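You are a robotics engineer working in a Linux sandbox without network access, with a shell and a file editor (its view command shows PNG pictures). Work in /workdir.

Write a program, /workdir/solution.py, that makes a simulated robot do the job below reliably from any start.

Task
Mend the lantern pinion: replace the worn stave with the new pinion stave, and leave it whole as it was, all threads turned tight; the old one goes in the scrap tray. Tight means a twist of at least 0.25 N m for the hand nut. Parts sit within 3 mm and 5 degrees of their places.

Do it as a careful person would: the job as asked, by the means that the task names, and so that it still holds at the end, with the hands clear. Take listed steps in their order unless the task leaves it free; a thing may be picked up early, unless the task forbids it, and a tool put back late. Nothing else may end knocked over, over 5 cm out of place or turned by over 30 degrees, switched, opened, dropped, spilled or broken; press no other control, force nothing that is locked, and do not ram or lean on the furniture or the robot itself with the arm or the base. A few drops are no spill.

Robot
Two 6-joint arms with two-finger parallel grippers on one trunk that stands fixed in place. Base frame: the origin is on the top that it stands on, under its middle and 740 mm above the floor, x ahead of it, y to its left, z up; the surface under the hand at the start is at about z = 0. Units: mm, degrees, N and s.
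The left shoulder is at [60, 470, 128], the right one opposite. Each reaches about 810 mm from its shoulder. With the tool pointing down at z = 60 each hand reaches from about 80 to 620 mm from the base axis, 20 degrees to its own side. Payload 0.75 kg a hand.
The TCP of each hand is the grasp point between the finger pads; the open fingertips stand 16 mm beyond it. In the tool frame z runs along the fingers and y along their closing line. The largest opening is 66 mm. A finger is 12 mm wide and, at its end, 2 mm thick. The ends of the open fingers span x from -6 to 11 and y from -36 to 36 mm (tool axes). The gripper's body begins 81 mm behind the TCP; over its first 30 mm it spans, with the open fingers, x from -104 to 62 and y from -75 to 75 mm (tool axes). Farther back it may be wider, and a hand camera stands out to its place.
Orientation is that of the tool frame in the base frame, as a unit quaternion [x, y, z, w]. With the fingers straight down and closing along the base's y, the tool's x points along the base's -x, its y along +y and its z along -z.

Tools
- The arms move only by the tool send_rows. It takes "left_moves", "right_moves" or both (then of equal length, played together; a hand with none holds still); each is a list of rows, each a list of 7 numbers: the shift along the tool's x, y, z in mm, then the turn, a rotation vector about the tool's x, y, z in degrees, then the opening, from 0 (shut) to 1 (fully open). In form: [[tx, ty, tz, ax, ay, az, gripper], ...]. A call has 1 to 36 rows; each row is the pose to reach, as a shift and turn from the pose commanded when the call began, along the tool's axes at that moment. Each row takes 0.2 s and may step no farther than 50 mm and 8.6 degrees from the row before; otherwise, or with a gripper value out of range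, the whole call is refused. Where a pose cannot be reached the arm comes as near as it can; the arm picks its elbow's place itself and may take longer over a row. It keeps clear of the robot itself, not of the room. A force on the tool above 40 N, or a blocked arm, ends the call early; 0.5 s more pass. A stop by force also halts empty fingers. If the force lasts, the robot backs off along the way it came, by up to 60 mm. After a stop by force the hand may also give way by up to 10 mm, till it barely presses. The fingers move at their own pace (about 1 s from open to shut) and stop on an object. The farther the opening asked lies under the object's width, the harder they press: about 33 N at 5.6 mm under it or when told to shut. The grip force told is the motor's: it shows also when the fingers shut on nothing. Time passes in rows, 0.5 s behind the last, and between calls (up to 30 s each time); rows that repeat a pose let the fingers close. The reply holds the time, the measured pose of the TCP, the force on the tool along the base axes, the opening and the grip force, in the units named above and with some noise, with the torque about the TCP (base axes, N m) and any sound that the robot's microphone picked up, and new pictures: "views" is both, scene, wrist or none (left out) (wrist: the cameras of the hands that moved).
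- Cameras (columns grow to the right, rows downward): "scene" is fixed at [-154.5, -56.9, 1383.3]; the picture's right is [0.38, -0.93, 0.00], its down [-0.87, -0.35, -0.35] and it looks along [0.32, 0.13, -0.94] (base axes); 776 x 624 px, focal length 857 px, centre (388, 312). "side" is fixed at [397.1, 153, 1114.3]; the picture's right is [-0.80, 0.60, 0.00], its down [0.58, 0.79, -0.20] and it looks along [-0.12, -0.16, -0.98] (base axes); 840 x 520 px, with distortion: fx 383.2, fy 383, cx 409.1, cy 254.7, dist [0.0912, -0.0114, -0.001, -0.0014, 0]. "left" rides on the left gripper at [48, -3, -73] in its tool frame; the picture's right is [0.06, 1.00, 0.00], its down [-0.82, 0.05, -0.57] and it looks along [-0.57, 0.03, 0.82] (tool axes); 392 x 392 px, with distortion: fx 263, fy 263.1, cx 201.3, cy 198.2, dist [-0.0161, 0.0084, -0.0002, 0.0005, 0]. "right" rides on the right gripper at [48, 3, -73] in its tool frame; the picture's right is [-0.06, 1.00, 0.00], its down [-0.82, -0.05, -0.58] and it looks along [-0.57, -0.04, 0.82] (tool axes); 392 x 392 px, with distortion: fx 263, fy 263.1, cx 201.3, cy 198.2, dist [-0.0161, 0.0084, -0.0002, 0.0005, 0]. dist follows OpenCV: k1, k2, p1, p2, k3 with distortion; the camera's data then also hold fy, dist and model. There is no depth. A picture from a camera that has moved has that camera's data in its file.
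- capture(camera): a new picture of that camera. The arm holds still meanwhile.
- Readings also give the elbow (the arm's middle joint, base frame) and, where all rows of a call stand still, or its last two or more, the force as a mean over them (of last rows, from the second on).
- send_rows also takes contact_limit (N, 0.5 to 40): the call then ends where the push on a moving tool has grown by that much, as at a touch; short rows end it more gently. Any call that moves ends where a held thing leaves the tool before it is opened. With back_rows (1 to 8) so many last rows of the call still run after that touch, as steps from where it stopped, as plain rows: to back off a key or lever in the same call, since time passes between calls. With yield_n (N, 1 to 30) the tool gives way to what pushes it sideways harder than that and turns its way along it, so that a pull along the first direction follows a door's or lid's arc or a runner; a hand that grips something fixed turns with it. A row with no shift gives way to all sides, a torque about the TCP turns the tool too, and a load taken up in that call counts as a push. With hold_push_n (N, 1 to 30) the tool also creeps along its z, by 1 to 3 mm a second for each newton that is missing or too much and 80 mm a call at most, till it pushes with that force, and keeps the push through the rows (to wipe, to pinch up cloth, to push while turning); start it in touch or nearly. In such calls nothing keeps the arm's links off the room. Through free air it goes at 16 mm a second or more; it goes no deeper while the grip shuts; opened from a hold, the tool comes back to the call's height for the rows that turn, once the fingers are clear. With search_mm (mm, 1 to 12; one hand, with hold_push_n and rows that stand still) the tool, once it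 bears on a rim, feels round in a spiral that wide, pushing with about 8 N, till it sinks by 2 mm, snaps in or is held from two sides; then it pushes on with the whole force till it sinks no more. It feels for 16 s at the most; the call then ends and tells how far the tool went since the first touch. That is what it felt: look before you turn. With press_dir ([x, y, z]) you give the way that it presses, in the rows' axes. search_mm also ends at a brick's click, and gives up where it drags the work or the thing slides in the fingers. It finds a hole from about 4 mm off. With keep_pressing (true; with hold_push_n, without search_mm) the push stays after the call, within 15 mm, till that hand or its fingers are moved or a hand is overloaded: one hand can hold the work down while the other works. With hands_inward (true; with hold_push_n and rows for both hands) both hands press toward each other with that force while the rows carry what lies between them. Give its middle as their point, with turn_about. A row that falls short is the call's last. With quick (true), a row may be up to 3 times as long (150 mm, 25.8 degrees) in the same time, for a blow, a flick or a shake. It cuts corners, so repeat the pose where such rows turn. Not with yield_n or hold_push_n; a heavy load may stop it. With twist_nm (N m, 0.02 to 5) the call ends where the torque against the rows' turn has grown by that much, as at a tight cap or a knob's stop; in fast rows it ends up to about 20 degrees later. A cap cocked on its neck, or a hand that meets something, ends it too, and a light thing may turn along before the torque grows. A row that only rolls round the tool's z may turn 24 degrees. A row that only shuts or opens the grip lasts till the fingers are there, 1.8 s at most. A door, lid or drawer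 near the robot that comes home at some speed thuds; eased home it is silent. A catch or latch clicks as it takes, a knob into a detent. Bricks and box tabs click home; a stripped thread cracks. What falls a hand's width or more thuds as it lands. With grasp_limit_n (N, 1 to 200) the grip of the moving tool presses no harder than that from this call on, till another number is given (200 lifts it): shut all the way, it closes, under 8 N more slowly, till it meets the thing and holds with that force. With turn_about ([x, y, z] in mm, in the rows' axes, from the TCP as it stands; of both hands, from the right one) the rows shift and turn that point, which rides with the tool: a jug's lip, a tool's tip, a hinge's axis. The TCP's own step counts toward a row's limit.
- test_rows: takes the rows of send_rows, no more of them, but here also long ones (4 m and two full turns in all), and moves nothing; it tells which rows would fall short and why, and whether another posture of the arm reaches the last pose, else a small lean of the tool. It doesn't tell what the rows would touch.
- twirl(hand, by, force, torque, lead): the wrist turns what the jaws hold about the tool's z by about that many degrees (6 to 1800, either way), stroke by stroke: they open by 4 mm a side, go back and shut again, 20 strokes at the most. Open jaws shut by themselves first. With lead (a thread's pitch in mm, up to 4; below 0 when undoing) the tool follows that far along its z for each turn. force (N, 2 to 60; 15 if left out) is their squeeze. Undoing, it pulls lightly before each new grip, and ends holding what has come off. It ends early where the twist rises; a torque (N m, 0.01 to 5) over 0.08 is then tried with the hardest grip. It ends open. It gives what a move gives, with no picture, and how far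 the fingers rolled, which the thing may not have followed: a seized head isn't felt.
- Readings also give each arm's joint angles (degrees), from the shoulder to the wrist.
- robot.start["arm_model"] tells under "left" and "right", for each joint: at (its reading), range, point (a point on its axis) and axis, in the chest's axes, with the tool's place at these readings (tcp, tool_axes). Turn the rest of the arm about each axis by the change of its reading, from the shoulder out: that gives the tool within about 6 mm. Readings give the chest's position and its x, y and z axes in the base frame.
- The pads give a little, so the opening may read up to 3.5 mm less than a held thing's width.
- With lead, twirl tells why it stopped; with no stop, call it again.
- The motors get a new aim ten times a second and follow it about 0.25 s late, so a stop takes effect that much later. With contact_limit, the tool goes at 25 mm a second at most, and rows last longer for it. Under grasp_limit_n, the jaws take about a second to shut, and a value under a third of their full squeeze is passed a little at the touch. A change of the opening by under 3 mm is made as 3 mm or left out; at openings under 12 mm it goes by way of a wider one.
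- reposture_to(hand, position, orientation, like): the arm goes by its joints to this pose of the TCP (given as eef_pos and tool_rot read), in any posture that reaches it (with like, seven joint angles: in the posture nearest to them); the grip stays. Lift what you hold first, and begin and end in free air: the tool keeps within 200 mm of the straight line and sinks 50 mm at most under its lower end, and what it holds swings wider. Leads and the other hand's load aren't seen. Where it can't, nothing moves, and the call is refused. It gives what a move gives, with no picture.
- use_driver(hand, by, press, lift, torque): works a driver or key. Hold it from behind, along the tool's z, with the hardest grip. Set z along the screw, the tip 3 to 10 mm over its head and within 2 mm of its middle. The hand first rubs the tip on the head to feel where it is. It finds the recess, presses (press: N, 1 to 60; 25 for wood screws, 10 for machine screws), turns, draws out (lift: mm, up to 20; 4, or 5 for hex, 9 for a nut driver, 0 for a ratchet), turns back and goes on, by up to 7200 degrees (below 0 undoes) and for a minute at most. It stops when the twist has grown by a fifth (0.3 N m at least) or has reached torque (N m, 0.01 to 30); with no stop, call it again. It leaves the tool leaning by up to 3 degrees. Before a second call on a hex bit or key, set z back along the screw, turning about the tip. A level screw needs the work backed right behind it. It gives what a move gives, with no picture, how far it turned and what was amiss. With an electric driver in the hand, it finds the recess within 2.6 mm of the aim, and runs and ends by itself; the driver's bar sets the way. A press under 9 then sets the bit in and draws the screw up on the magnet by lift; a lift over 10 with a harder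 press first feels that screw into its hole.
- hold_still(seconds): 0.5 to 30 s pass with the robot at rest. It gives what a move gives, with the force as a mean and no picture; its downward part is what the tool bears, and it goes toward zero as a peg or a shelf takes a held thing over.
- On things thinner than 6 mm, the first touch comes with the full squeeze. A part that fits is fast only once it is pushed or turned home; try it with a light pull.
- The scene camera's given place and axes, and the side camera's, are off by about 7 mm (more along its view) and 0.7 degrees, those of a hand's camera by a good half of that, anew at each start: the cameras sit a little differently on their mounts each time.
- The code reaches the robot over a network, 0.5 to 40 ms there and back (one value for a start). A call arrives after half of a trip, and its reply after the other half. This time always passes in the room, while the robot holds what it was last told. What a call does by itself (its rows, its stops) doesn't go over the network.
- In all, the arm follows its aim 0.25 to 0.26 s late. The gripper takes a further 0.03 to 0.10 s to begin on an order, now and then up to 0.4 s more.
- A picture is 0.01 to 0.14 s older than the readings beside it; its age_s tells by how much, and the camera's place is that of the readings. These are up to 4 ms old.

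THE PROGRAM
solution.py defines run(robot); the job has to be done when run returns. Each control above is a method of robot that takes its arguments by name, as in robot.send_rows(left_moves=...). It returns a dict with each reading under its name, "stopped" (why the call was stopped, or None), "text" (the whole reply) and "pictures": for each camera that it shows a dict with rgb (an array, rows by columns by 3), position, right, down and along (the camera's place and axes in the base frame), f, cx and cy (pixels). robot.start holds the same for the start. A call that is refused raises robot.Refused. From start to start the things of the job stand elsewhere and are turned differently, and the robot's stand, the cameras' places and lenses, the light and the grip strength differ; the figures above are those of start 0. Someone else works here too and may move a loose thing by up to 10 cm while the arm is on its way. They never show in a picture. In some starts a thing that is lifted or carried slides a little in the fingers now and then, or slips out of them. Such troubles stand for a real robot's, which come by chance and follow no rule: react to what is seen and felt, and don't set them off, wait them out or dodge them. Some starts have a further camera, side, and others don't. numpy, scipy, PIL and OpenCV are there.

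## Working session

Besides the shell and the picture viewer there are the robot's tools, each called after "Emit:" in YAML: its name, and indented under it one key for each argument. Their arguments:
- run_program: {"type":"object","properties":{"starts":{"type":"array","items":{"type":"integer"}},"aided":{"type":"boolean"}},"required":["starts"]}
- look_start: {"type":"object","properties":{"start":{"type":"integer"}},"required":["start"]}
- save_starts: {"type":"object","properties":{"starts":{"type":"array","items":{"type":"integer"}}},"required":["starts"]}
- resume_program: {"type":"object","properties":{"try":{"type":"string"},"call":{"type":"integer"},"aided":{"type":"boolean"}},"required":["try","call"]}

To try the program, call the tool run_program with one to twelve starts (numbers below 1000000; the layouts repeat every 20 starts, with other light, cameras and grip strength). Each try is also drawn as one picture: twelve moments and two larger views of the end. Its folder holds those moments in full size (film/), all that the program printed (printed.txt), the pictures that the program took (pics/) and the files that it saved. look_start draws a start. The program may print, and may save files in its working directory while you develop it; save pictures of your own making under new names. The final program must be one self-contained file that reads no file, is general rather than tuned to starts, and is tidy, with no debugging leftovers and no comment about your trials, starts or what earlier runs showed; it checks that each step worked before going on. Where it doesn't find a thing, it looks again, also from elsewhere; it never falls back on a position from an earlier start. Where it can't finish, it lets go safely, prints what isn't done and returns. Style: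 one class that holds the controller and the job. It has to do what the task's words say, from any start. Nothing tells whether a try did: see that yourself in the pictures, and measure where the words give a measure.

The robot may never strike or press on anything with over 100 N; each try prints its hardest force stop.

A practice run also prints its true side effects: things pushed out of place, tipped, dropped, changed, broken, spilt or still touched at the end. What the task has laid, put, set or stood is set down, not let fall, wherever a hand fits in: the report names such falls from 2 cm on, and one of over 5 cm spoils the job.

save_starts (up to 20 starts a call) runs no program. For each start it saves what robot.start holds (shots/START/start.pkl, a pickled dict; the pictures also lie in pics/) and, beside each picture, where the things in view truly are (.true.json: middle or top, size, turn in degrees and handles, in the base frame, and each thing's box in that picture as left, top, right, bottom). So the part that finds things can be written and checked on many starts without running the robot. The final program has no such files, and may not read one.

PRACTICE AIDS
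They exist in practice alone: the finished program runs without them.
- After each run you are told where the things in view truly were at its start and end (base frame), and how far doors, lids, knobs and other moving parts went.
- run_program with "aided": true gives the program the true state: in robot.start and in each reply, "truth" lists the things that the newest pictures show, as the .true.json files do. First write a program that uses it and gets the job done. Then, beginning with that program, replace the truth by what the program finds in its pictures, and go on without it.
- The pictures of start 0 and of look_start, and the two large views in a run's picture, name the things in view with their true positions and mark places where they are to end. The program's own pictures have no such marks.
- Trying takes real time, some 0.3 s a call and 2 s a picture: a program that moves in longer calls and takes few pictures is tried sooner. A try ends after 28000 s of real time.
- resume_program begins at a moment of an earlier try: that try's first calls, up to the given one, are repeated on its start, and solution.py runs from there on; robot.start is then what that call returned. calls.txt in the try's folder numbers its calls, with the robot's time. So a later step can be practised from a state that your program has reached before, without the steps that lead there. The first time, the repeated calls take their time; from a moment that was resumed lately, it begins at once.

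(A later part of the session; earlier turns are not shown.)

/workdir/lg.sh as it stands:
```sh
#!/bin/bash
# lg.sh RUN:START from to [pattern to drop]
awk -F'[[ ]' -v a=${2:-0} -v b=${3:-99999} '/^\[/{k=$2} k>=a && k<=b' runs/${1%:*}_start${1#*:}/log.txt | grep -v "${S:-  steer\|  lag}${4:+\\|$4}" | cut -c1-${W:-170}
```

```bash
cd /workdir && for s in 180 182; do echo == $s; grep -n "top disc" runs/034_start$s/log.txt | head -30; done; cat runs/034_start180/truth.txt | head -40
```

```text
== 180
439:[316 462s] part top disc 168 182 [161.0] [-0.  -0.1 -0. ] [-0.1  0.   0. ] [285.6 -42.1 134. ]
449:[323 467s] part top disc 163 186 [151.5] [-0.  -0.   0.1] [-0.1  0.1 -0. ] [285.6 -42.  134.1]
491:[362 496s] held top disc (128, 159) (128, 159) False [-0.1 -0.3  0.2] [-0.1  0.1  0. ] at [285.9 -43.  220.9] 0.5 -0.1
497:[364 507s] held top disc (139, 159) (139, 159) False [ 0.1  0.1 -0.1] [ 0.1 -0.2 -0. ] at [ 439.6 -132.    40.4] 0.2 -25.9
524:[389 528s] part top disc 189 195 [186.0, 181.0, 170.5] [-0.5 -0.7  0.6] [-0.1  0.1  0. ] [ 440.1 -130.9   12.6]
858:[589 926s] part top disc 169 176 [165.5, 162.0, 148.5] [-0.2  0.1 -0.6] [-0.1  0.1  0. ] [ 440.  -130.8   11.9]
867:[595 930s] part top disc 172 180 [168.0, 163.0, 151.5] [ 0.2  0.2 -0.2] [-0.1  0.1 -0. ] [ 440.2 -130.7   11.8]
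897:[622 952s] held top disc (125, 142) (126, 142) False [0.  0.1 0.1] [0.6 0.1 0.1] at [ 440.4 -131.1   35.4] 0.3 -26.2
908:[627 967s] held top disc (155, 251) (211, 254) True [-0.  -0.1 -2.5] [-0.2  0.   0.1] at [286.2 -42.2 213.9] 1.6 -60.1
916:[632 972s] held top disc (217, 254) (217, 254) False [-0.  0. -0.] [0. 0. 0.] at [285.8 -42.1 214.6] 0.2 -60.1
962:[673 1004s] held top disc (224, 323) (226, 323) False [-0.   0.   0.1] [0.3 0.2 0.1] at [285.1 -42.3 154.8] 0.7 -59.6
1021:[727 1046s] part top disc 319 393 [282.0] [-0.3  0.7  0.3] [-0.1  0.1  0.3] [286.1 -41.3 134.3]
== 182
379:[285 416s] part top disc 169 181 [163.0] [ 0.1 -0.   0.1] [-0.  0. -0.] [292.3 -40.2 134.1]
390:[293 422s] part top disc 164 182 [155.0] [ 0. -0.  0.] [-0.1  0.1 -0. ] [292.3 -40.2 134.1]
437:[337 456s] held top disc (126, 158) (126, 158) False [-0.1 -0.2  0.2] [-0.2  0.2 -0. ] at [291.1 -40.6 223.3] 0.4 0.5
443:[339 468s] held top disc (135, 158) (135, 158) False [ 0.1  0.1 -0.1] [ 0.1 -0.2 -0. ] at [ 445.1 -131.3   41. ] 0.2 -25.9
469:[363 487s] part top disc 188 194 [185.0, 181.5, 168.0] [-0.6 -0.6  1.4] [ 0.   0.  -0.1] [ 447.9 -129.1   13.4]
718:[529 726s] part top disc 161 173 [155.0, 150.0, 138.0] [ 0.3 -0.6 -0.7] [0.  0.  0.1] [ 447.8 -129.8   12.7]
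728:[536 732s] part top disc 163 181 [154.0, 149.0, 137.0] [ 0.2 -0.   0.1] [ 0.1  0.  -0.1] [ 448.  -129.9   12.8]
758:[563 754s] held top disc (122, 136) (122, 136) False [ 0.3  0.4 -0. ] [ 0.7 -0.5 -0.1] at [ 447.7 -129.    39.7] 0.1 -25.7
769:[568 772s] held top disc (181, 238) (181, 238) False [-0.3 -0.1 -0.2] [-0.3  0.7  0.1] at [292.8 -40.9 218.5] 2.0 60.2
777:[573 778s] held top disc (194, 238) (194, 238) False [0.  0.  0.1] [ 0.1 -0.1  0. ] at [292.1 -40.  215.7] 0.4 60.3
814:[605 804s] held top disc (208, 305) (209, 305) False [0.  0.  0.2] [ 0.1 -0.3 -0. ] at [292.7 -40.1 154.6] 0.8 59.5
854:[640 832s] part top disc 306 393 [262.5] [0.5 0.2 0.4] [ 0.   0.  -0.5] [292.3 -39.6 134.4]
[2] pinion stave [300.0, -245.0, 55.0] -90.0 0; pinion stave [290.0, -81.0, 104.0] -90.0 0; pinion stave [326.0, -61.0, 104.0] -90.0 0; pinion stave [326.0, -20.0, 104.0] -90.0 0; pinion stave [290.0, 1.0, 104.0] -90.0 0; pinion stave [254.0, -20.0, 104.0] -90.0 0; top disc [290.0, -40.0, 151.0] -90.0 0; thick washer [290.0, -40.0, 172.0] -90.0 0; hand nut [290.0, -40.0, 185.0] -90.0 0; thread cap [290.0, -40.0, 206.0] -90.0 0; worn stave [254.0, -61.0, 104.0] -90.0 0; scrap tray [260.0, 230.0, 28.0] -90.0 0; pinion stand [290.0, -40.0, 109.0] -90.0 0; pinion repair board [345.0, -40.0, 12.0] -90.0 0
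[4] pinion stave [300.0, -245.0, 55.0] -90.0 0; pinion stave [290.0, -81.0, 104.0] -90.0 0; pinion stave [326.0, -61.0, 104.0] -90.0 0; pinion stave [326.0, -20.0, 104.0] -90.0 0; pinion stave [290.0, 1.0, 104.0] -90.0 0; pinion stave [254.0, -20.0, 104.0] -90.0 0; top disc [290.0, -40.0, 151.0] -90.0 0; thick washer [290.0, -40.0, 172.0] -90.0 0; hand nut [290.0, -40.0, 185.0] -90.0 0; thread cap [290.0, -40.0, 206.0] -90.0 0; worn stave [254.0, -61.0, 104.0] -90.0 0; pinion stand [290.0, -40.0, 109.0] -90.0 0; pinion repair board [345.0, -40.0, 12.0] -90.0 0; scrap tray [260.0, 230.0, 28.0] -90.0 0
[6] pinion stave [300.0, -245.0, 55.0] -90.0 0; pinion stave [290.0, -81.0, 104.0] -90.0 0; pinion stave [326.0, -61.0, 104.0] -90.0 0; pinion stave [326.0, -20.0, 104.0] -90.0 0; pinion stave [290.0, 1.0, 104.0] -90.0 0; pinion stave [254.0, -20.0, 104.0] -90.0 0; top disc [290.0, -40.0, 151.0] -90.0 0; thick washer [290.0, -40.0, 172.0] -90.0 0; hand nut [290.0, -40.0, 185.0] -90.0 0; thread cap [290.0, -40.0, 206.0] -90.0 0; worn stave [254.0, -61.0, 104.0] -90.0 0; scrap tray [260.0, 230.0, 28.0] -90.0 0; pinion stand [290.0, -40.0, 109.0] -90.0 0; pinion repair board [345.0, -40.0, 12.0] -90.0 0
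[8] pinion stave [300.0, -245.0, 55.0] -90.0 0; pinion stave [290.0, -81.0, 104.0] -90.0 0; pinion stave [326.0, -61.0, 104.0] -90.0 0; pinion stave [326.0, -20.0, 104.0] -90.0 0; pinion stave [290.0, 1.0, 104.0] -90.0 0; pinion stave [254.0, -20.0, 104.0] -90.0 0; top disc [290.0, -40.0, 151.0] -90.0 0; thick washer [290.0, -40.0, 172.0] -90.0 0; hand nut [290.0, -40.0, 185.0] -90.0 0; thread cap [290.0, -40.0, 206.0] -90.0 0; worn stave [254.0, -61.0, 104.0] -90.0 0; scrap tray [260.0, 230.0, 28.0] -90.0 0; pinion stand [290.0, -40.0, 109.0] -90.0 0; pinion repair board [345.0, -40.0, 12.0] -90.0 0; pinion leaflet [643.0, 222.0, 133.0] -90.0 0
[10] pinion stave [300.0, -245.0, 55.0] -90.0 0; pinion stave [290.0, -81.0, 104.0] -90.0 0; pinion stave [326.0, -61.0, 104.0] -90.0 0; pinion stave [326.0, -20.0, 104.0] -90.0 0; pinion stave [290.0, 1.0, 104.0] -90.0 0; pinion stave [254.0, -20.0, 104.0] -90.0 0; top disc [290.0, -40.0, 151.0] -90.0 0; thick washer [290.0, -40.0, 172.0] -90.0 0; hand nut [290.0, -40.0, 185.0] -90.0 0; thread cap [290.0, -40.0, 206.0] -90.0 0; worn stave [254.0, -61.0, 104.0] -90.0 0; scrap tray [260.0, 230.0, 28.0] -90.0 0; pinion stand [290.0, -40.0, 109.0] -90.0 0; pinion repair board [345.0, -40.0, 12.0] -90.0 0; pinion leaflet [643.0, 222.0, 133.0] -90.0 0
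[12] pinion stave [300.0, -245.0, 55.0] -90.0 0; pinion stave [290.0, -81.0, 104.0] -90.0 0; pinion stave [326.0, -61.0, 104.0] -90.0 0; pinion stave [326.0, -20.0, 104.0] -90.0 0; pinion stave [290.0, 1.0, 104.0] -90.0 0; pinion stave [254.0, -20.0, 104.0] -90.0 0; top disc [290.0, -40.0, 151.0] -90.0 0; thick washer [290.0, -40.0, 172.0] -90.0 0; hand nut [290.0, -40.0, 185.0] -90.0 0; thread cap [290.0, -40.0, 206.0] -90.0 0; worn stave [254.0, -61.0, 104.0] -90.0 0; scrap tray [260.0, 230.0, 28.0] -90.0 0; pinion stand [290.0, -40.0, 109.0] -90.0 0; pinion repair board [345.0, -40.0, 12.0] -90.0 0; pinion leaflet [643.0, 222.0, 133.0] -90.0 0
[14] pinion stave [300.0, -245.0, 55.0] -90.0 0; pinion stave [290.0, -81.0, 104.0] -90.0 0; pinion stave [326.0, -61.0, 104.0] -90.0 0; pinion stave [326.0, -20.0, 104.0] -90.0 0; pinion stave [290.0, 1.0, 104.0] -90.0 0; pinion stave [254.0, -20.0, 104.0] -90.0 0; top disc [290.0, -40.0, 151.0] -90.0 0; thick washer [290.0, -40.0, 172.0] -90.0 0; hand nut [290.0, -40.0, 185.0] -90.0 0; thread cap [290.0, -40.0, 206.0] -90.0 0; worn stave [254.0, -61.0, 104.0] -90.0 0; scrap tray [260.0, 230.0, 28.0] -90.0 0; pinion stand [290.0, -40.0, 109.0] -90.0 0; pinion repair board [345.0, -40.0, 12.0] -90.0 0; pinion leaflet [643.0, 222.0, 133.0] -90.0 0
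[16] pinion stave [300.0, -245.0, 55.0] -90.0 0; pinion stave [290.0, -81.0, 104.0] -90.0 0; pinion stave [326.0, -61.0, 104.0] -90.0 0; pinion stave [326.0, -20.0, 104.0] -90.0 0; pinion stave [290.0, 1.0, 104.0] -90.0 0; pinion stave [254.0, -20.0, 104.0] -90.0 0; top disc [290.0, -40.0, 151.0] -90.0 0; thick washer [290.0, -40.0, 172.0] -90.0 0; hand nut [290.0, -40.0, 185.0] -90.0 0; thread cap [290.0, -40.0, 206.0] -90.0 0; worn stave [254.0, -61.0, 104.0] -90.0 0; scrap tray [260.0, 230.0, 28.0] -90.0 0; pinion stand [290.0, -40.0, 109.0] -90.0 0; pinion repair board [345.0, -40.0, 12.0] -90.0 0; pinion leaflet [643.0, 222.0, 133.0] -90.0 0
[18] pinion stave [300.0, -245.0, 55.0] -90.0 0; pinion stave [290.0, -81.0, 104.0] -90.0 0; pinion stave [326.0, -61.0, 104.0] -90.0 0; pinion stave [326.0, -20.0, 104.0] -90.0 0; pinion stave [290.0, 1.0, 104.0] -90.0 0; pinion stave [254.0, -20.0, 104.0] -90.0 0; top disc [290.0, -40.0, 151.0] -90.0 0; thick washer [290.0, -40.0, 172.0] -90.0 0; hand nut [290.0, -40.0, 185.0] -90.0 0; thread cap [290.0, -40.0, 206.0] -90.0 0; worn stave [254.0, -61.0, 104.0] -90.0 0; scrap tray [260.0, 230.0, 28.0] -90.0 0; pinion stand [290.0, -40.0, 109.0] -90.0 0; pinion repair board [345.0, -40.0, 12.0] -90.0 0; pinion leaflet [643.0, 222.0, 133.0] -90.0 0
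[20] pinion stave [300.0, -245.0, 55.0] -90.0 0; pinion stave [290.0, -81.0, 104.0] -90.0 0; pinion stave [326.0, -61.0, 104.0] -90.0 0; pinion stave [326.0, -20.0, 104.0] -90.0 0; pinion stave [290.0, 1.0, 104.0] -90.0 0; pinion stave [254.0, -20.0, 104.0] -90.0 0; top disc [290.0, -40.0, 151.0] -90.0 0; thick washer [290.0, -40.0, 172.0] -90.0 0; hand nut [290.0, -40.0, 185.0] -90.0 0; thread cap [290.0, -40.0, 206.0] -90.0 0; worn stave [254.0, -61.0, 104.0] -90.0 0; scrap tray [260.0, 230.0, 28.0] -90.0 0; pinion stand [290.0, -40.0, 109.0] -90.0 0; pinion repair board [345.0, -40.0, 12.0] -90.0 0; pinion leaflet [643.0, 222.0, 133.0] -90.0 0
[22] pinion stave [300.0, -245.0, 55.0] -90.0 0; pinion stave [290.0, -81.0, 104.0] -90.0 0; pinion stave [326.0, -61.0, 104.0] -90.0 0; pinion stave [326.0, -20.0, 104.0] -90.0 0; pinion stave [290.0, 1.0, 104.0] -90.0 0; pinion stave [254.0, -20.0, 104.0] -90.0 0; top disc [290.0, -40.0, 151.0] -90.0 0; thick washer [290.0, -40.0, 172.0] -90.0 0; hand nut [290.0, -40.0, 185.0] -90.0 0; thread cap [290.0, -40.0, 206.0] -90.0 0; worn stave [254.0, -61.0, 104.0] -90.0 0; scrap tray [260.0, 230.0, 28.0] -90.0 0; pinion stand [290.0, -40.0, 109.0] -90.0 0; pinion repair board [345.0, -40.0, 12.0] -90.0 0; pinion leaflet [643.0, 222.0, 133.0] -90.0 0
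[24] pinion stave [300.0, -245.0, 55.0] -90.0 0; pinion stave [290.0, -81.0, 104.0] -90.0 0; pinion stave [326.0, -61.0, 104.0] -90.0 0; pinion stave [326.0, -20.0, 104.0] -90.0 0; pinion stave [290.0, 1.0, 104.0] -90.0 0; pinion stave [254.0, -20.0, 104.0] -90.0 0; top disc [290.0, -40.0, 151.0] -90.0 0; thick washer [290.0, -40.0, 172.0] -90.0 0; hand nut [290.0, -40.0, 185.0] -90.0 0; thread cap [290.0, -40.0, 206.0] -90.0 0; worn stave [254.0, -61.0, 104.0] -90.0 0; scrap tray [260.0, 230.0, 28.0] -90.0 0; pinion stand [290.0, -40.0, 109.0] -90.0 0; pinion repair board [345.0, -40.0, 12.0] -90.0 0
[26] pinion stave [300.0, -245.0, 55.0] -90.0 0; pinion stave [290.0, -81.0, 104.0] -90.0 0; pinion stave [326.0, -61.0, 104.0] -90.0 0; pinion stave [326.0, -20.0, 104.0] -90.0 0; pinion stave [290.0, 1.0, 104.0] -90.0 0; pinion stave [254.0, -20.0, 104.0] -90.0 0; top disc [290.0, -40.0, 151.0] -90.0 0; thick washer [290.0, -40.0, 172.0] -90.0 0; hand nut [290.0, -40.0, 185.0] -90.0 0; thread cap [290.0, -40.0, 206.0] -90.0 0; worn stave [254.0, -61.0, 104.0] -90.0 0; scrap tray [260.0, 230.0, 28.0] -90.0 0; pinion stand [290.0, -40.0, 109.0] -90.0 0; pinion repair board [345.0, -40.0, 12.0] -90.0 0
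[35] pinion stave [300.0, -245.0, 55.0] -90.0 0; pinion stave [290.0, -81.0, 104.0] -90.0 0; pinion stave [326.0, -61.0, 104.0] -90.0 0; pinion stave [326.0, -20.0, 104.0] -90.0 0; pinion stave [290.0, 1.0, 104.0] -90.0 0; pinion stave [254.0, -20.0, 104.0] -90.0 0; top disc [290.0, -40.0, 151.0] -90.0 0; thick washer [290.0, -40.0, 172.0] -90.0 0; hand nut [290.0, -40.0, 185.0] -90.0 0; thread cap [290.0, -40.0, 206.0] -90.0 0; worn stave [254.0, -61.0, 104.0] -90.0 0; scrap tray [260.0, 230.0, 28.0] -90.0 0; pinion stand [290.0, -40.0, 109.0] -90.0 0; pinion repair board [345.0, -40.0, 12.0] -90.0 0
[37] pinion stave [300.0, -245.0, 55.0] -90.0 0; pinion stave [290.0, -81.0, 104.0] -90.0 0; pinion stave [326.0, -61.0, 104.0] -90.0 0; pinion stave [326.0, -20.0, 104.0] -90.0 0; pinion stave [290.0, 1.0, 104.0] -90.0 0; pinion stave [254.0, -20.0, 104.0] -90.0 0; top disc [290.0, -40.0, 151.0] -90.0 0; thick washer [290.0, -40.0, 172.0] -90.0 0; hand nut [290.0, -40.0, 185.0] -90.0 0; thread cap [290.0, -40.0, 206.0] -90.0 0; worn stave [254.0, -61.0, 104.0] -90.0 0; scrap tray [260.0, 230.0, 28.0] -90.0 0; pinion stand [290.0, -40.0, 109.0] -90.0 0; pinion repair board [345.0, -40.0, 12.0] -90.0 0
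[39] pinion stave [300.0, -245.0, 55.0] -90.0 0; pinion stave [290.0, -81.0, 104.0] -90.0 0; pinion stave [326.0, -61.0, 104.0] -90.0 0; pinion stave [326.0, -20.0, 104.0] -90.0 0; pinion stave [290.0, 1.0, 104.0] -90.0 0; pinion stave [254.0, -20.0, 104.0] -90.0 0; top disc [290.0, -40.0, 151.0] -90.0 0; thick washer [290.0, -40.0, 172.0] -90.0 0; hand nut [290.0, -40.0, 185.0] -90.0 0; thread cap [290.0, -40.0, 206.0] -90.0 0; worn stave [254.0, -61.0, 104.0] -90.0 0; scrap tray [260.0, 230.0, 28.0] -90.0 0; pinion stand [290.0, -40.0, 109.0] -90.0 0; pinion repair board [345.0, -40.0, 12.0] -90.0 0
[41] pinion stave [300.0, -245.0, 55.0] -90.0 0; pinion stave [290.0, -81.0, 104.0] -90.0 0; pinion stave [326.0, -61.0, 104.0] -90.0 0; pinion stave [326.0, -20.0, 104.0] -90.0 0; pinion stave [290.0, 1.0, 104.0] -90.0 0; pinion stave [254.0, -20.0, 104.0] -90.0 0; top disc [290.0, -40.0, 151.0] -90.0 0; thick washer [290.0, -40.0, 172.0] -90.0 0; hand nut [290.0, -40.0, 185.0] -90.0 0; thread cap [290.0, -40.0, 206.0] -90.0 0; worn stave [254.0, -61.0, 104.0] -90.0 0; scrap tray [260.0, 230.0, 28.0] -90.0 0; pinion stand [290.0, -40.0, 109.0] -90.0 0; pinion repair board [345.0, -40.0, 12.0] -90.0 0
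[46] pinion stave [300.0, -245.0, 55.0] -90.0 0; pinion stave [290.0, -81.0, 104.0] -90.0 0; pinion stave [326.0, -61.0, 104.0] -90.0 0; pinion stave [326.0, -20.0, 104.0] -90.0 0; pinion stave [290.0, 1.0, 104.0] -90.0 0; pinion stave [254.0, -20.0, 104.0] -90.0 0; top disc [290.0, -40.0, 151.0] -90.0 0; thick washer [290.0, -40.0, 172.0] -90.0 0; hand nut [290.0, -40.0, 185.0] -90.0 0; thread cap [290.0, -40.0, 206.0] -90.0 0; worn stave [254.0, -61.0, 104.0] -90.0 0; pinion stand [290.0, -40.0, 109.0] -90.0 0; scrap tray [260.0, 230.0, 28.0] -90.0 0; pinion repair board [345.0, -40.0, 12.0] -90.0 0
[58] pinion stave [300.0, -245.0, 55.0] -90.0 0; pinion stave [290.0, -81.0, 104.0] -90.0 0; pinion stave [325.0, -61.0, 104.0] -90.0 0; pinion stave [325.0, -20.0, 104.0] -90.0 0; pinion stave [290.0, 1.0, 104.0] -90.0 0; pinion stave [254.0, -20.0, 104.0] -90.0 0; top disc [290.0, -40.0, 151.0] -90.0 0; thick washer [290.0, -40.0, 172.0] -90.0 0; hand nut [290.0, -40.0, 185.0] -90.0 0; thread cap [291.0, -41.0, 230.0] -90.0 2; worn stave [254.0, -61.0, 104.0] -90.0 0; scrap tray [260.0, 230.0, 28.0] -90.0 0; pinion stand [290.0, -40.0, 109.0] -90.0 0; pinion repair board [345.0, -40.0, 12.0] -90.0 0
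[60] pinion stave [300.0, -245.0, 55.0] -90.0 0; pinion stave [290.0, -81.0, 104.0] -90.0 0; pinion stave [325.0, -61.0, 104.0] -90.0 0; pinion stave [325.0, -20.0, 104.0] -90.0 0; pinion stave [290.0, 1.0, 104.0] -90.0 0; pinion stave [254.0, -20.0, 104.0] -90.0 0; top disc [290.0, -40.0, 151.0] -90.0 0; thick washer [290.0, -40.0, 172.0] -90.0 0; hand nut [290.0, -40.0, 185.0] -90.0 0; thread cap [213.0, -182.0, 52.0] -93.0 4; worn stave [254.0, -61.0, 104.0] -90.0 0; pinion stand [290.0, -40.0, 109.0] -90.0 0; pinion repair board [345.0, -40.0, 12.0] -90.0 0; scrap tray [260.0, 230.0, 28.0] -90.0 0
[82] pinion stave [300.0, -245.0, 55.0] -90.0 0; pinion stave [290.0, -81.0, 104.0] -90.0 0; pinion stave [325.0, -61.0, 104.0] -90.0 0; pinion stave [325.0, -20.0, 104.0] -90.0 0; pinion stave [290.0, 1.0, 104.0] -90.0 0; pinion stave [254.0, -20.0, 104.0] -90.0 0; top disc [290.0, -40.0, 151.0] -90.0 0; thick washer [290.0, -40.0, 172.0] -90.0 0; hand nut [290.0, -40.0, 185.0] -90.0 0; thread cap [214.0, -178.0, 22.0] -93.0 0; worn stave [254.0, -61.0, 104.0] -90.0 0; pinion stand [290.0, -40.0, 109.0] -90.0 0; pinion repair board [345.0, -40.0, 12.0] -90.0 0; scrap tray [260.0, 230.0, 28.0] -90.0 0
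[84] pinion stave [300.0, -245.0, 55.0] -90.0 0; pinion stave [290.0, -81.0, 104.0] -90.0 0; pinion stave [325.0, -61.0, 104.0] -90.0 0; pinion stave [325.0, -20.0, 104.0] -90.0 0; pinion stave [290.0, 1.0, 104.0] -90.0 0; pinion stave [254.0, -20.0, 104.0] -90.0 0; top disc [290.0, -40.0, 151.0] -90.0 0; thick washer [290.0, -40.0, 172.0] -90.0 0; hand nut [290.0, -40.0, 185.0] -90.0 0; thread cap [214.0, -178.0, 22.0] -93.0 0; worn stave [254.0, -61.0, 104.0] -90.0 0; pinion stand [290.0, -40.0, 109.0] -90.0 0; scrap tray [260.0, 230.0, 28.0] -90.0 0; pinion repair board [345.0, -40.0, 12.0] -90.0 0
[94] pinion stave [300.0, -245.0, 55.0] -90.0 0; pinion stave [290.0, -81.0, 104.0] -90.0 0; pinion stave [325.0, -61.0, 104.0] -90.0 0; pinion stave [325.0, -20.0, 104.0] -90.0 0; pinion stave [290.0, 1.0, 104.0] -90.0 0; pinion stave [254.0, -20.0, 104.0] -90.0 0; top disc [290.0, -40.0, 151.0] -90.0 0; thick washer [290.0, -40.0, 172.0] -90.0 0; hand nut [290.0, -40.0, 185.0] -90.0 0; thread cap [214.0, -178.0, 22.0] -93.0 0; worn stave [254.0, -61.0, 104.0] -90.0 0; pinion stand [290.0, -40.0, 109.0] -90.0 0; scrap tray [260.0, 230.0, 28.0] -90.0 0; pinion repair board [345.0, -40.0, 12.0] -90.0 0
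[108] pinion stave [300.0, -245.0, 55.0] -90.0 0; pinion stave [290.0, -81.0, 104.0] -90.0 0; pinion stave [325.0, -61.0, 104.0] -90.0 0; pinion stave [325.0, -20.0, 104.0] -90.0 0; pinion stave [290.0, 1.0, 104.0] -90.0 0; pinion stave [254.0, -20.0, 104.0] -90.0 0; top disc [290.0, -40.0, 151.0] -90.0 0; thick washer [290.0, -40.0, 172.0] -90.0 0; hand nut [290.0, -40.0, 185.0] -90.0 0; thread cap [214.0, -178.0, 22.0] -93.0 0; worn stave [254.0, -61.0, 104.0] -90.0 0; pinion stand [290.0, -40.0, 109.0] -90.0 0; pinion repair board [345.0, -40.0, 12.0] -90.0 0; scrap tray [260.0, 230.0, 28.0] -90.0 0; pinion leaflet [643.0, 222.0, 133.0] -90.0 0
[109] pinion stave [300.0, -245.0, 55.0] -90.0 0; pinion stave [290.0, -81.0, 104.0] -90.0 0; pinion stave [325.0, -61.0, 104.0] -90.0 0; pinion stave [325.0, -20.0, 104.0] -90.0 0; pinion stave [290.0, 1.0, 104.0] -90.0 0; pinion stave [254.0, -20.0, 104.0] -90.0 0; top disc [290.0, -40.0, 151.0] -90.0 0; thick washer [290.0, -40.0, 172.0] -90.0 0; hand nut [290.0, -40.0, 185.0] -90.0 0; thread cap [214.0, -178.0, 22.0] -93.0 0; worn stave [254.0, -61.0, 104.0] -90.0 0; pinion stand [290.0, -40.0, 109.0] -90.0 0; pinion repair board [345.0, -40.0, 12.0] -90.0 0; scrap tray [260.0, 230.0, 28.0] -90.0 0; pinion leaflet [643.0, 222.0, 133.0] -90.0 0
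[118] pinion stave [300.0, -245.0, 55.0] -90.0 0; pinion stave [290.0, -81.0, 104.0] -90.0 0; pinion stave [325.0, -61.0, 104.0] -90.0 0; pinion stave [325.0, -20.0, 104.0] -90.0 0; pinion stave [290.0, 1.0, 104.0] -90.0 0; pinion stave [254.0, -20.0, 104.0] -90.0 0; top disc [290.0, -40.0, 151.0] -90.0 0; thick washer [290.0, -40.0, 172.0] -90.0 0; hand nut [290.0, -40.0, 186.0] -138.0 0; thread cap [214.0, -178.0, 22.0] -93.0 0; worn stave [254.0, -61.0, 104.0] -90.0 0; pinion stand [290.0, -40.0, 109.0] -90.0 0; pinion repair board [345.0, -40.0, 12.0] -90.0 0; scrap tray [260.0, 230.0, 28.0] -90.0 0; pinion leaflet [643.0, 222.0, 133.0] -90.0 0
[119] pinion stave [300.0, -245.0, 55.0] -90.0 0; pinion stave [290.0, -81.0, 104.0] -90.0 0; pinion stave [325.0, -61.0, 104.0] -90.0 0; pinion stave [325.0, -20.0, 104.0] -90.0 0; pinion stave [290.0, 1.0, 104.0] -90.0 0; pinion stave [254.0, -20.0, 104.0] -90.0 0; top disc [290.0, -40.0, 151.0] -90.0 0; thick washer [290.0, -40.0, 172.0] -90.0 0; hand nut [290.0, -40.0, 186.0] -138.0 0; thread cap [214.0, -178.0, 22.0] -93.0 0; worn stave [254.0, -61.0, 104.0] -90.0 0; pinion stand [290.0, -40.0, 109.0] -90.0 0; pinion repair board [345.0, -40.0, 12.0] -90.0 0; scrap tray [260.0, 230.0, 28.0] -90.0 0; pinion leaflet [643.0, 222.0, 133.0] -90.0 0
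[131] pinion stave [300.0, -245.0, 55.0] -90.0 0; pinion stave [290.0, -81.0, 104.0] -90.0 0; pinion stave [325.0, -61.0, 104.0] -90.0 0; pinion stave [325.0, -20.0, 104.0] -90.0 0; pinion stave [290.0, 1.0, 104.0] -90.0 0; pinion stave [254.0, -20.0, 104.0] -90.0 0; top disc [290.0, -40.0, 151.0] -90.0 0; thick washer [290.0, -40.0, 172.0] -90.0 0; hand nut [290.0, -40.0, 188.0] 162.0 0; thread cap [214.0, -178.0, 22.0] -93.0 0; worn stave [254.0, -61.0, 104.0] -90.0 0; pinion stand [290.0, -40.0, 109.0] -90.0 0; pinion repair board [345.0, -40.0, 12.0] -90.0 0; scrap tray [260.0, 230.0, 28.0] -90.0 0; pinion leaflet [643.0, 222.0, 133.0] -90.0 0
[132] pinion stave [300.0, -245.0, 55.0] -90.0 0; pinion stave [290.0, -81.0, 104.0] -90.0 0; pinion stave [325.0, -61.0, 104.0] -90.0 0; pinion stave [325.0, -20.0, 104.0] -90.0 0; pinion stave [290.0, 1.0, 104.0] -90.0 0; pinion stave [254.0, -20.0, 104.0] -90.0 0; top disc [290.0, -40.0, 151.0] -90.0 0; thick washer [290.0, -40.0, 172.0] -90.0 0; hand nut [290.0, -40.0, 188.0] 162.0 0; thread cap [214.0, -178.0, 22.0] -93.0 0; worn stave [254.0, -61.0, 104.0] -90.0 0; pinion stand [290.0, -40.0, 109.0] -90.0 0; pinion repair board [345.0, -40.0, 12.0] -90.0 0; scrap tray [260.0, 230.0, 28.0] -90.0 0; pinion leaflet [643.0, 222.0, 133.0] -90.0 0
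[145] pinion stave [300.0, -245.0, 55.0] -90.0 0; pinion stave [290.0, -81.0, 104.0] -90.0 0; pinion stave [325.0, -61.0, 104.0] -90.0 0; pinion stave [325.0, -20.0, 104.0] -90.0 0; pinion stave [290.0, 1.0, 104.0] -90.0 0; pinion stave [254.0, -20.0, 104.0] -90.0 0; top disc [290.0, -40.0, 151.0] -90.0 0; thick washer [290.0, -40.0, 172.0] -90.0 0; hand nut [290.0, -40.0, 189.0] 101.0 0; thread cap [214.0, -178.0, 22.0] -93.0 0; worn stave [254.0, -61.0, 104.0] -90.0 0; pinion stand [290.0, -40.0, 109.0] -90.0 0; pinion repair board [345.0, -40.0, 12.0] -90.0 0; scrap tray [260.0, 230.0, 28.0] -90.0 0; pinion leaflet [643.0, 222.0, 133.0] -90.0 0
[146] pinion stave [300.0, -245.0, 55.0] -90.0 0; pinion stave [290.0, -81.0, 104.0] -90.0 0; pinion stave [325.0, -61.0, 104.0] -90.0 0; pinion stave [325.0, -20.0, 104.0] -90.0 0; pinion stave [290.0, 1.0, 104.0] -90.0 0; pinion stave [254.0, -20.0, 104.0] -90.0 0; top disc [290.0, -40.0, 151.0] -90.0 0; thick washer [290.0, -40.0, 172.0] -90.0 0; hand nut [290.0, -40.0, 189.0] 101.0 0; thread cap [214.0, -178.0, 22.0] -93.0 0; worn stave [254.0, -61.0, 104.0] -90.0 0; pinion stand [290.0, -40.0, 109.0] -90.0 0; pinion repair board [345.0, -40.0, 12.0] -90.0 0; scrap tray [260.0, 230.0, 28.0] -90.0 0; pinion leaflet [643.0, 222.0, 133.0] -90.0 0
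[157] pinion stave [300.0, -245.0, 55.0] -90.0 0; pinion stave [290.0, -81.0, 104.0] -90.0 0; pinion stave [325.0, -61.0, 104.0] -90.0 0; pinion stave [325.0, -20.0, 104.0] -90.0 0; pinion stave [290.0, 1.0, 104.0] -90.0 0; pinion stave [254.0, -20.0, 104.0] -90.0 0; top disc [290.0, -40.0, 151.0] -90.0 0; thick washer [290.0, -40.0, 172.0] -90.0 0; hand nut [290.0, -40.0, 191.0] 42.0 0; thread cap [214.0, -178.0, 22.0] -93.0 0; worn stave [254.0, -61.0, 104.0] -90.0 0; pinion stand [290.0, -40.0, 109.0] -90.0 0; scrap tray [260.0, 230.0, 28.0] -90.0 0; pinion repair board [345.0, -40.0, 12.0] -90.0 0
[158] pinion stave [300.0, -245.0, 55.0] -90.0 0; pinion stave [290.0, -81.0, 104.0] -90.0 0; pinion stave [325.0, -61.0, 104.0] -90.0 0; pinion stave [325.0, -20.0, 104.0] -90.0 0; pinion stave [290.0, 1.0, 104.0] -90.0 0; pinion stave [254.0, -20.0, 104.0] -90.0 0; top disc [290.0, -40.0, 151.0] -90.0 0; thick washer [290.0, -40.0, 172.0] -90.0 0; hand nut [290.0, -40.0, 191.0] 42.0 0; thread cap [214.0, -178.0, 22.0] -93.0 0; worn stave [254.0, -61.0, 104.0] -90.0 0; pinion stand [290.0, -40.0, 109.0] -90.0 0; scrap tray [260.0, 230.0, 28.0] -90.0 0; pinion repair board [345.0, -40.0, 12.0] -90.0 0
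[166] pinion stave [300.0, -245.0, 55.0] -90.0 0; pinion stave [290.0, -81.0, 104.0] -90.0 0; pinion stave [325.0, -60.0, 104.0] -90.0 0; pinion stave [325.0, -19.0, 104.0] -90.0 0; pinion stave [290.0, 1.0, 104.0] -90.0 0; pinion stave [254.0, -19.0, 104.0] -90.0 0; top disc [290.0, -40.0, 151.0] -90.0 0; thick washer [290.0, -40.0, 172.0] -90.0 0; hand nut [290.0, -40.0, 192.0] -18.0 0; thread cap [214.0, -178.0, 22.0] -93.0 0; worn stave [254.0, -60.0, 104.0] -90.0 0; pinion stand [290.0, -40.0, 109.0] -90.0 0; pinion repair board [345.0, -40.0, 12.0] -90.0 0; scrap tray [260.0, 230.0, 28.0] -90.0 0; pinion leaflet [643.0, 222.0, 133.0] -90.0 0
[167] pinion stave [300.0, -245.0, 55.0] -90.0 0; pinion stave [290.0, -81.0, 104.0] -90.0 0; pinion stave [325.0, -60.0, 104.0] -90.0 0; pinion stave [325.0, -19.0, 104.0] -90.0 0; pinion stave [290.0, 1.0, 104.0] -90.0 0; pinion stave [254.0, -19.0, 104.0] -90.0 0; top disc [290.0, -40.0, 151.0] -90.0 0; thick washer [290.0, -40.0, 172.0] -90.0 0; hand nut [290.0, -40.0, 192.0] -18.0 0; thread cap [214.0, -178.0, 22.0] -93.0 0; worn stave [254.0, -60.0, 104.0] -90.0 0; pinion stand [290.0, -40.0, 109.0] -90.0 0; pinion repair board [345.0, -40.0, 12.0] -90.0 0; scrap tray [260.0, 230.0, 28.0] -90.0 0; pinion leaflet [643.0, 222.0, 133.0] -90.0 0
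[176] pinion stave [300.0, -245.0, 55.0] -90.0 0; pinion stave [290.0, -81.0, 104.0] -90.0 0; pinion stave [326.0, -60.0, 104.0] -90.0 0; pinion stave [325.0, -19.0, 104.0] -90.0 0; pinion stave [290.0, 1.0, 104.0] -90.0 0; pinion stave [254.0, -19.0, 104.0] -90.0 0; top disc [290.0, -40.0, 151.0] -90.0 0; thick washer [290.0, -40.0, 172.0] -90.0 0; hand nut [290.0, -40.0, 194.0] -78.0 0; thread cap [214.0, -178.0, 22.0] -93.0 0; worn stave [254.0, -60.0, 104.0] -90.0 0; pinion stand [290.0, -40.0, 109.0] -90.0 0; scrap tray [260.0, 230.0, 28.0] -90.0 0; pinion repair board [345.0, -40.0, 12.0] -90.0 0; pinion leaflet [643.0, 222.0, 133.0] -90.0 0
[177] pinion stave [300.0, -245.0, 55.0] -90.0 0; pinion stave [290.0, -81.0, 104.0] -90.0 0; pinion stave [326.0, -60.0, 104.0] -90.0 0; pinion stave [325.0, -19.0, 104.0] -90.0 0; pinion stave [290.0, 1.0, 104.0] -90.0 0; pinion stave [254.0, -19.0, 104.0] -90.0 0; top disc [290.0, -40.0, 151.0] -90.0 0; thick washer [290.0, -40.0, 172.0] -90.0 0; hand nut [290.0, -40.0, 194.0] -78.0 0; thread cap [214.0, -178.0, 22.0] -93.0 0; worn stave [254.0, -60.0, 104.0] -90.0 0; pinion stand [290.0, -40.0, 109.0] -90.0 0; scrap tray [260.0, 230.0, 28.0] -90.0 0; pinion repair board [345.0, -40.0, 12.0] -90.0 0; pinion leaflet [643.0, 222.0, 133.0] -90.0 0
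[188] pinion stave [300.0, -245.0, 55.0] -90.0 0; pinion stave [290.0, -81.0, 104.0] -90.0 0; pinion stave [325.0, -60.0, 104.0] -90.0 0; pinion stave [325.0, -19.0, 104.0] -90.0 0; pinion stave [290.0, 1.0, 104.0] -90.0 0; pinion stave [254.0, -19.0, 104.0] -90.0 0; top disc [290.0, -40.0, 151.0] -90.0 0; thick washer [290.0, -40.0, 172.0] -90.0 0; hand nut [290.0, -40.0, 195.0] -138.0 0; thread cap [214.0, -178.0, 22.0] -93.0 0; worn stave [254.0, -60.0, 104.0] -90.0 0; pinion stand [290.0, -40.0, 109.0] -90.0 0; scrap tray [260.0, 230.0, 28.0] -90.0 0; pinion repair board [345.0, -40.0, 12.0] -90.0 0
[189] pinion stave [300.0, -245.0, 55.0] -90.0 0; pinion stave [290.0, -81.0, 104.0] -90.0 0; pinion stave [325.0, -60.0, 104.0] -90.0 0; pinion stave [325.0, -19.0, 104.0] -90.0 0; pinion stave [290.0, 1.0, 104.0] -90.0 0; pinion stave [254.0, -19.0, 104.0] -90.0 0; top disc [290.0, -40.0, 151.0] -90.0 0; thick washer [290.0, -40.0, 172.0] -90.0 0; hand nut [290.0, -40.0, 195.0] -138.0 0; thread cap [214.0, -178.0, 22.0] -93.0 0; worn stave [254.0, -60.0, 104.0] -90.0 0; pinion stand [290.0, -40.0, 109.0] -90.0 0; scrap tray [260.0, 230.0, 28.0] -90.0 0; pinion repair board [345.0, -40.0, 12.0] -90.0 0
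[199] pinion stave [300.0, -245.0, 55.0] -90.0 0; pinion stave [290.0, -81.0, 104.0] -90.0 0; pinion stave [325.0, -60.0, 104.0] -90.0 0; pinion stave [325.0, -19.0, 104.0] -90.0 0; pinion stave [290.0, 1.0, 104.0] -90.0 0; pinion stave [254.0, -19.0, 104.0] -90.0 0; top disc [290.0, -40.0, 151.0] -90.0 0; thick washer [290.0, -40.0, 172.0] -90.0 0; hand nut [290.0, -40.0, 195.0] 162.0 0; thread cap [214.0, -178.0, 22.0] -93.0 0; worn stave [254.0, -60.0, 104.0] -90.0 0; scrap tray [260.0, 230.0, 28.0] -90.0 0; pinion stand [290.0, -40.0, 109.0] -90.0 0; pinion repair board [345.0, -40.0, 12.0] -90.0 0
```

```bash
cd /workdir && ./lg.sh 034:180 300 640 | grep "chosen\|====\|top disc" | cut -c1-150 | head -50; echo; grep -n "chosen" runs/032_start160/log.txt | sed -n 1,40p | cut -c1-130
```

```text
[314 452s] chosen right [286. -42. 170.] yaw 67 lean 14 cost room ease [ 0.3  8.  40.2]
[316 462s] part top disc 168 182 [161.0] [-0.  -0.1 -0. ] [-0.1  0.   0. ] [285.6 -42.1 134. ]
[323 467s] part top disc 163 186 [151.5] [-0.  -0.   0.1] [-0.1  0.1 -0. ] [285.6 -42.  134.1]
[362 496s] held top disc (128, 159) (128, 159) False [-0.1 -0.3  0.2] [-0.1  0.1  0. ] at [285.9 -43.  220.9] 0.5 -0.1
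[362 496s] chosen right [ 440. -133.   48.] yaw 42 lean 14 cost room ease [ 0.9 12.  38. ]
[364 507s] held top disc (139, 159) (139, 159) False [ 0.1  0.1 -0.1] [ 0.1 -0.2 -0. ] at [ 439.6 -132.    40.4] 0.2 -25.9
[389 528s] part top disc 189 195 [186.0, 181.0, 170.5] [-0.5 -0.7  0.6] [-0.1  0.1  0. ] [ 440.1 -130.9   12.6]
[395 541s] chosen left [245. -62. 136.] yaw 0 lean 45 cost room ease [ 3.5  8.  30.1]
[433 588s] chosen right [243. 121. 165.] yaw 72 lean 30 cost room ease [ 2. 25. 35.]
[435 594s] chosen right [314.  91. 151.] yaw 114 lean 30 cost room ease [ 4.  25.  21.7]
[441 619s] chosen left [254. 205.  45.] yaw -90 lean -30 cost room ease [ 5.1  8.  34.6]
[471 646s] chosen left [198. 294. 252.] yaw -51 lean 0 cost room ease [ 0.  25.  31.9]
[473 650s] chosen left [192. 269. 103.] yaw -30 lean 30 cost room ease [ 3. 25. 28.]
[475 676s] chosen left [206. 310. 252.] yaw -19 lean 0 cost room ease [ 1.  25.  31.5]
[477 683s] chosen left [255. 285. 118.] yaw -90 lean 15 cost room ease [ 3.  25.  42.5]
[479 712s] chosen left [113. 360. 232.] yaw -62 lean 0 cost room ease [ 0. 25. 27.]
[481 719s] chosen left [254. 234. 133.] yaw -50 lean -15 cost room ease [ 1.  25.  41.6]
[483 744s] chosen left [241. 138. 244.] yaw -61 lean 0 cost room ease [ 0.  25.  33.5]
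[485 750s] chosen left [325.   2. 206.] yaw -104 lean 15 cost room ease [ 5.7 25.  37.8]
[487 771s] chosen left [340. 321. 244.] yaw -27 lean 0 cost room ease [ 0.  25.  35.2]
[489 778s] chosen left [240. 252. 129.] yaw -50 lean 0 cost room ease [ 0.7 25.  53.3]
[491 804s] chosen left [197. 295. 264.] yaw -51 lean 0 cost room ease [ 0.  25.  29.7]
[493 810s] chosen left [234.  82. 250.] yaw -65 lean 0 cost room ease [ 0. 25. 29.]
[495 825s] chosen right [250. -62. 137.] yaw 30 lean 14 cost room ease [ 1.8  7.8 49.6]
[495 825s] chosen right [ 295. -247.   88.] yaw 40 lean 14 cost room ease [ 0.2  8.  30.8]
[495 825s] chosen right [250. -62. 137.] yaw 30 lean 14 cost room ease [ 1.6  7.8 49.6]
[525 853s] chosen right [250. -62. 139.] yaw 30 lean 14 cost room ease [ 1.6  7.1 50.1]
[525 853s] chosen left [143.  93. 160.] yaw -55 lean 40 cost room ease [ 8.2 25.  20.6]
[587 920s] chosen right [284. -45. 170.] yaw 67 lean 35 cost room ease [ 2.9  8.  23.3]
[587 920s] chosen right [ 440. -134.   48.] yaw 87 lean 35 cost room ease [ 2.2  8.  30.1]
[587 920s] chosen right [284. -45. 170.] yaw 52 lean 35 cost room ease [ 0.5  8.  24.1]
[589 926s] part top disc 169 176 [165.5, 162.0, 148.5] [-0.2  0.1 -0.6] [-0.1  0.1  0. ] [ 440.  -130.8   11.9]
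[595 930s] part top disc 172 180 [168.0, 163.0, 151.5] [ 0.2  0.2 -0.2] [-0.1  0.1 -0. ] [ 440.2 -130.7   11.8]
[622 952s] held top disc (125, 142) (126, 142) False [0.  0.1 0.1] [0.6 0.1 0.1] at [ 440.4 -131.1   35.4] 0.3 -26.2
[622 952s] chosen right [283. -45. 171.] yaw 53 lean 34 cost room ease [ 0.5  8.  24.9]
[622 952s] chosen left [306. 146. 160.] yaw -96 lean 40 cost room ease [ 8.9 25.  36.5]
[627 967s] held top disc (155, 251) (211, 254) True [-0.  -0.1 -2.5] [-0.2  0.   0.1] at [286.2 -42.2 213.9] 1.6 -60.1
[632 972s] held top disc (217, 254) (217, 254) False [-0.  0. -0.] [0. 0. 0.] at [285.8 -42.1 214.6] 0.2 -60.1

28:[16 37s] chosen right [ 224. -340.  256.] yaw 38 lean 0 cost room ease [ 0.  25.  29.4]
35:[18 42s] chosen right [ 302. -246.  159.] yaw 43 lean -15 cost room ease [ 1.7 25.  34.3]
44:[20 50s] chosen left [227. 264. 244.] yaw -49 lean 0 cost room ease [ 0. 25. 35.]
49:[22 56s] chosen left [182. 308. 191.] yaw -50 lean 15 cost room ease [ 2.5 25.  45.3]
56:[24 72s] chosen right [ 445. -133.   48.] yaw 41 lean 14 cost room ease [ 1. 12. 38.]
58:[24 72s] chosen right [291. -42. 217.] yaw 67 lean 14 cost room ease [ 0.3  8.  38.5]
89:[45 97s] chosen right [ 215. -182.   34.] yaw 62 lean 14 cost room ease [-4.3 12.  20.8]
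227:[169 282s] chosen right [291. -42. 208.] yaw 41 lean 14 cost room ease [ 1.  8. 39.]
265:[197 311s] chosen right [ 465. -263.   34.] yaw 27 lean 15 cost room ease [-1.8 12.  28.3]
302:[227 346s] chosen right [291. -42. 187.] yaw 67 lean 14 cost room ease [ 0.3  8.  43.9]
347:[262 379s] chosen right [ 464. -343.   30.] yaw 17 lean 14 cost room ease [-1.2 12.  25.6]
382:[290 414s] chosen right [291. -42. 170.] yaw 67 lean 14 cost room ease [ 0.3  8.  40.3]
439:[337 457s] chosen right [ 445. -132.   49.] yaw 41 lean 14 cost room ease [ 1.  12.  38.7]
482:[368 499s] chosen left [251. -63. 136.] yaw 0 lean 45 cost room ease [ 3.5  8.  30. ]
533:[407 549s] chosen left [260. 198.  39.] yaw -90 lean -35 cost room ease [ 4.2  7.8 30.4]
566:[437 576s] chosen left [197. 287. 247.] yaw -50 lean 0 cost room ease [ 0.  25.  32.9]
573:[439 580s] chosen left [193. 259.  98.] yaw -30 lean 30 cost room ease [ 3.  25.  27.3]
581:[441 604s] chosen left [197. 287. 259.] yaw -50 lean 0 cost room ease [ 0.  25.  30.6]
586:[443 610s] chosen left [198. 368. 168.] yaw -70 lean 30 cost room ease [ 3.  25.  32.4]
592:[445 624s] chosen right [256. -62. 137.] yaw 60 lean 14 cost room ease [ 0.2  7.8 45.7]
593:[445 624s] chosen right [ 301. -247.   88.] yaw 40 lean 14 cost room ease [ 0.1  8.  30.8]
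594:[445 624s] chosen right [256. -62. 137.] yaw 60 lean 14 cost room ease [ 0.1  7.8 45.7]
637:[478 654s] chosen right [255. -63. 138.] yaw 60 lean 14 cost room ease [ 0.1  8.  45.9]
638:[478 654s] chosen left [147.  92. 160.] yaw -55 lean 40 cost room ease [ 8.2 25.  21.3]
706:[532 709s] chosen right [291. -42. 170.] yaw 67 lean 14 cost room ease [ 0.3  8.  39. ]
707:[532 709s] chosen right [ 448. -130.   49.] yaw 41 lean 14 cost room ease [ 0.   8.  37.2]
708:[532 709s] chosen right [291. -42. 170.] yaw 67 lean 14 cost room ease [ 0.3  8.  39. ]
753:[567 742s] chosen right [291. -43. 170.] yaw 68 lean 13 cost room ease [ 0.3  7.8 38.1]
754:[567 742s] chosen left [310. 146. 160.] yaw -96 lean 40 cost room ease [ 8.9 25.  35.8]
844:[638 815s] chosen right [291. -42. 187.] yaw 67 lean 14 cost room ease [ 0.3  8.  42.6]
845:[638 815s] chosen right [ 467. -342.   32.] yaw 17 lean 14 cost room ease [ 0.   6.4 25.1]
846:[638 815s] chosen right [291. -42. 187.] yaw 57 lean 14 cost room ease [ 0.2  8.  42.7]
892:[674 850s] chosen right [291. -42. 186.] yaw 57 lean 13 cost room ease [ 0.2  8.  41.7]
893:[674 850s] chosen left [310. 146. 160.] yaw -96 lean 40 cost room ease [ 8.9 25.  35.7]
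954:[721 898s] chosen right [291. -42. 208.] yaw 60 lean 14 cost room ease [ 0.1  8.  42.3]
955:[721 898s] chosen right [ 467. -261.   35.] yaw 27 lean 14 cost room ease [ 0.   8.  28.5]
956:[721 898s] chosen right [291. -42. 208.] yaw 60 lean 14 cost room ease [ 0.1  8.  42.3]
1000:[755 932s] chosen right [291. -43. 209.] yaw 60 lean 13 cost room ease [ 0.1  8.  41.1]
1001:[755 932s] chosen left [310. 146. 160.] yaw -96 lean 40 cost room ease [ 8.9 25.  35.7]
1184:[915 1152s] chosen right [291. -42. 217.] yaw 67 lean 14 cost room ease [ 0.3  8.  42.3]
```

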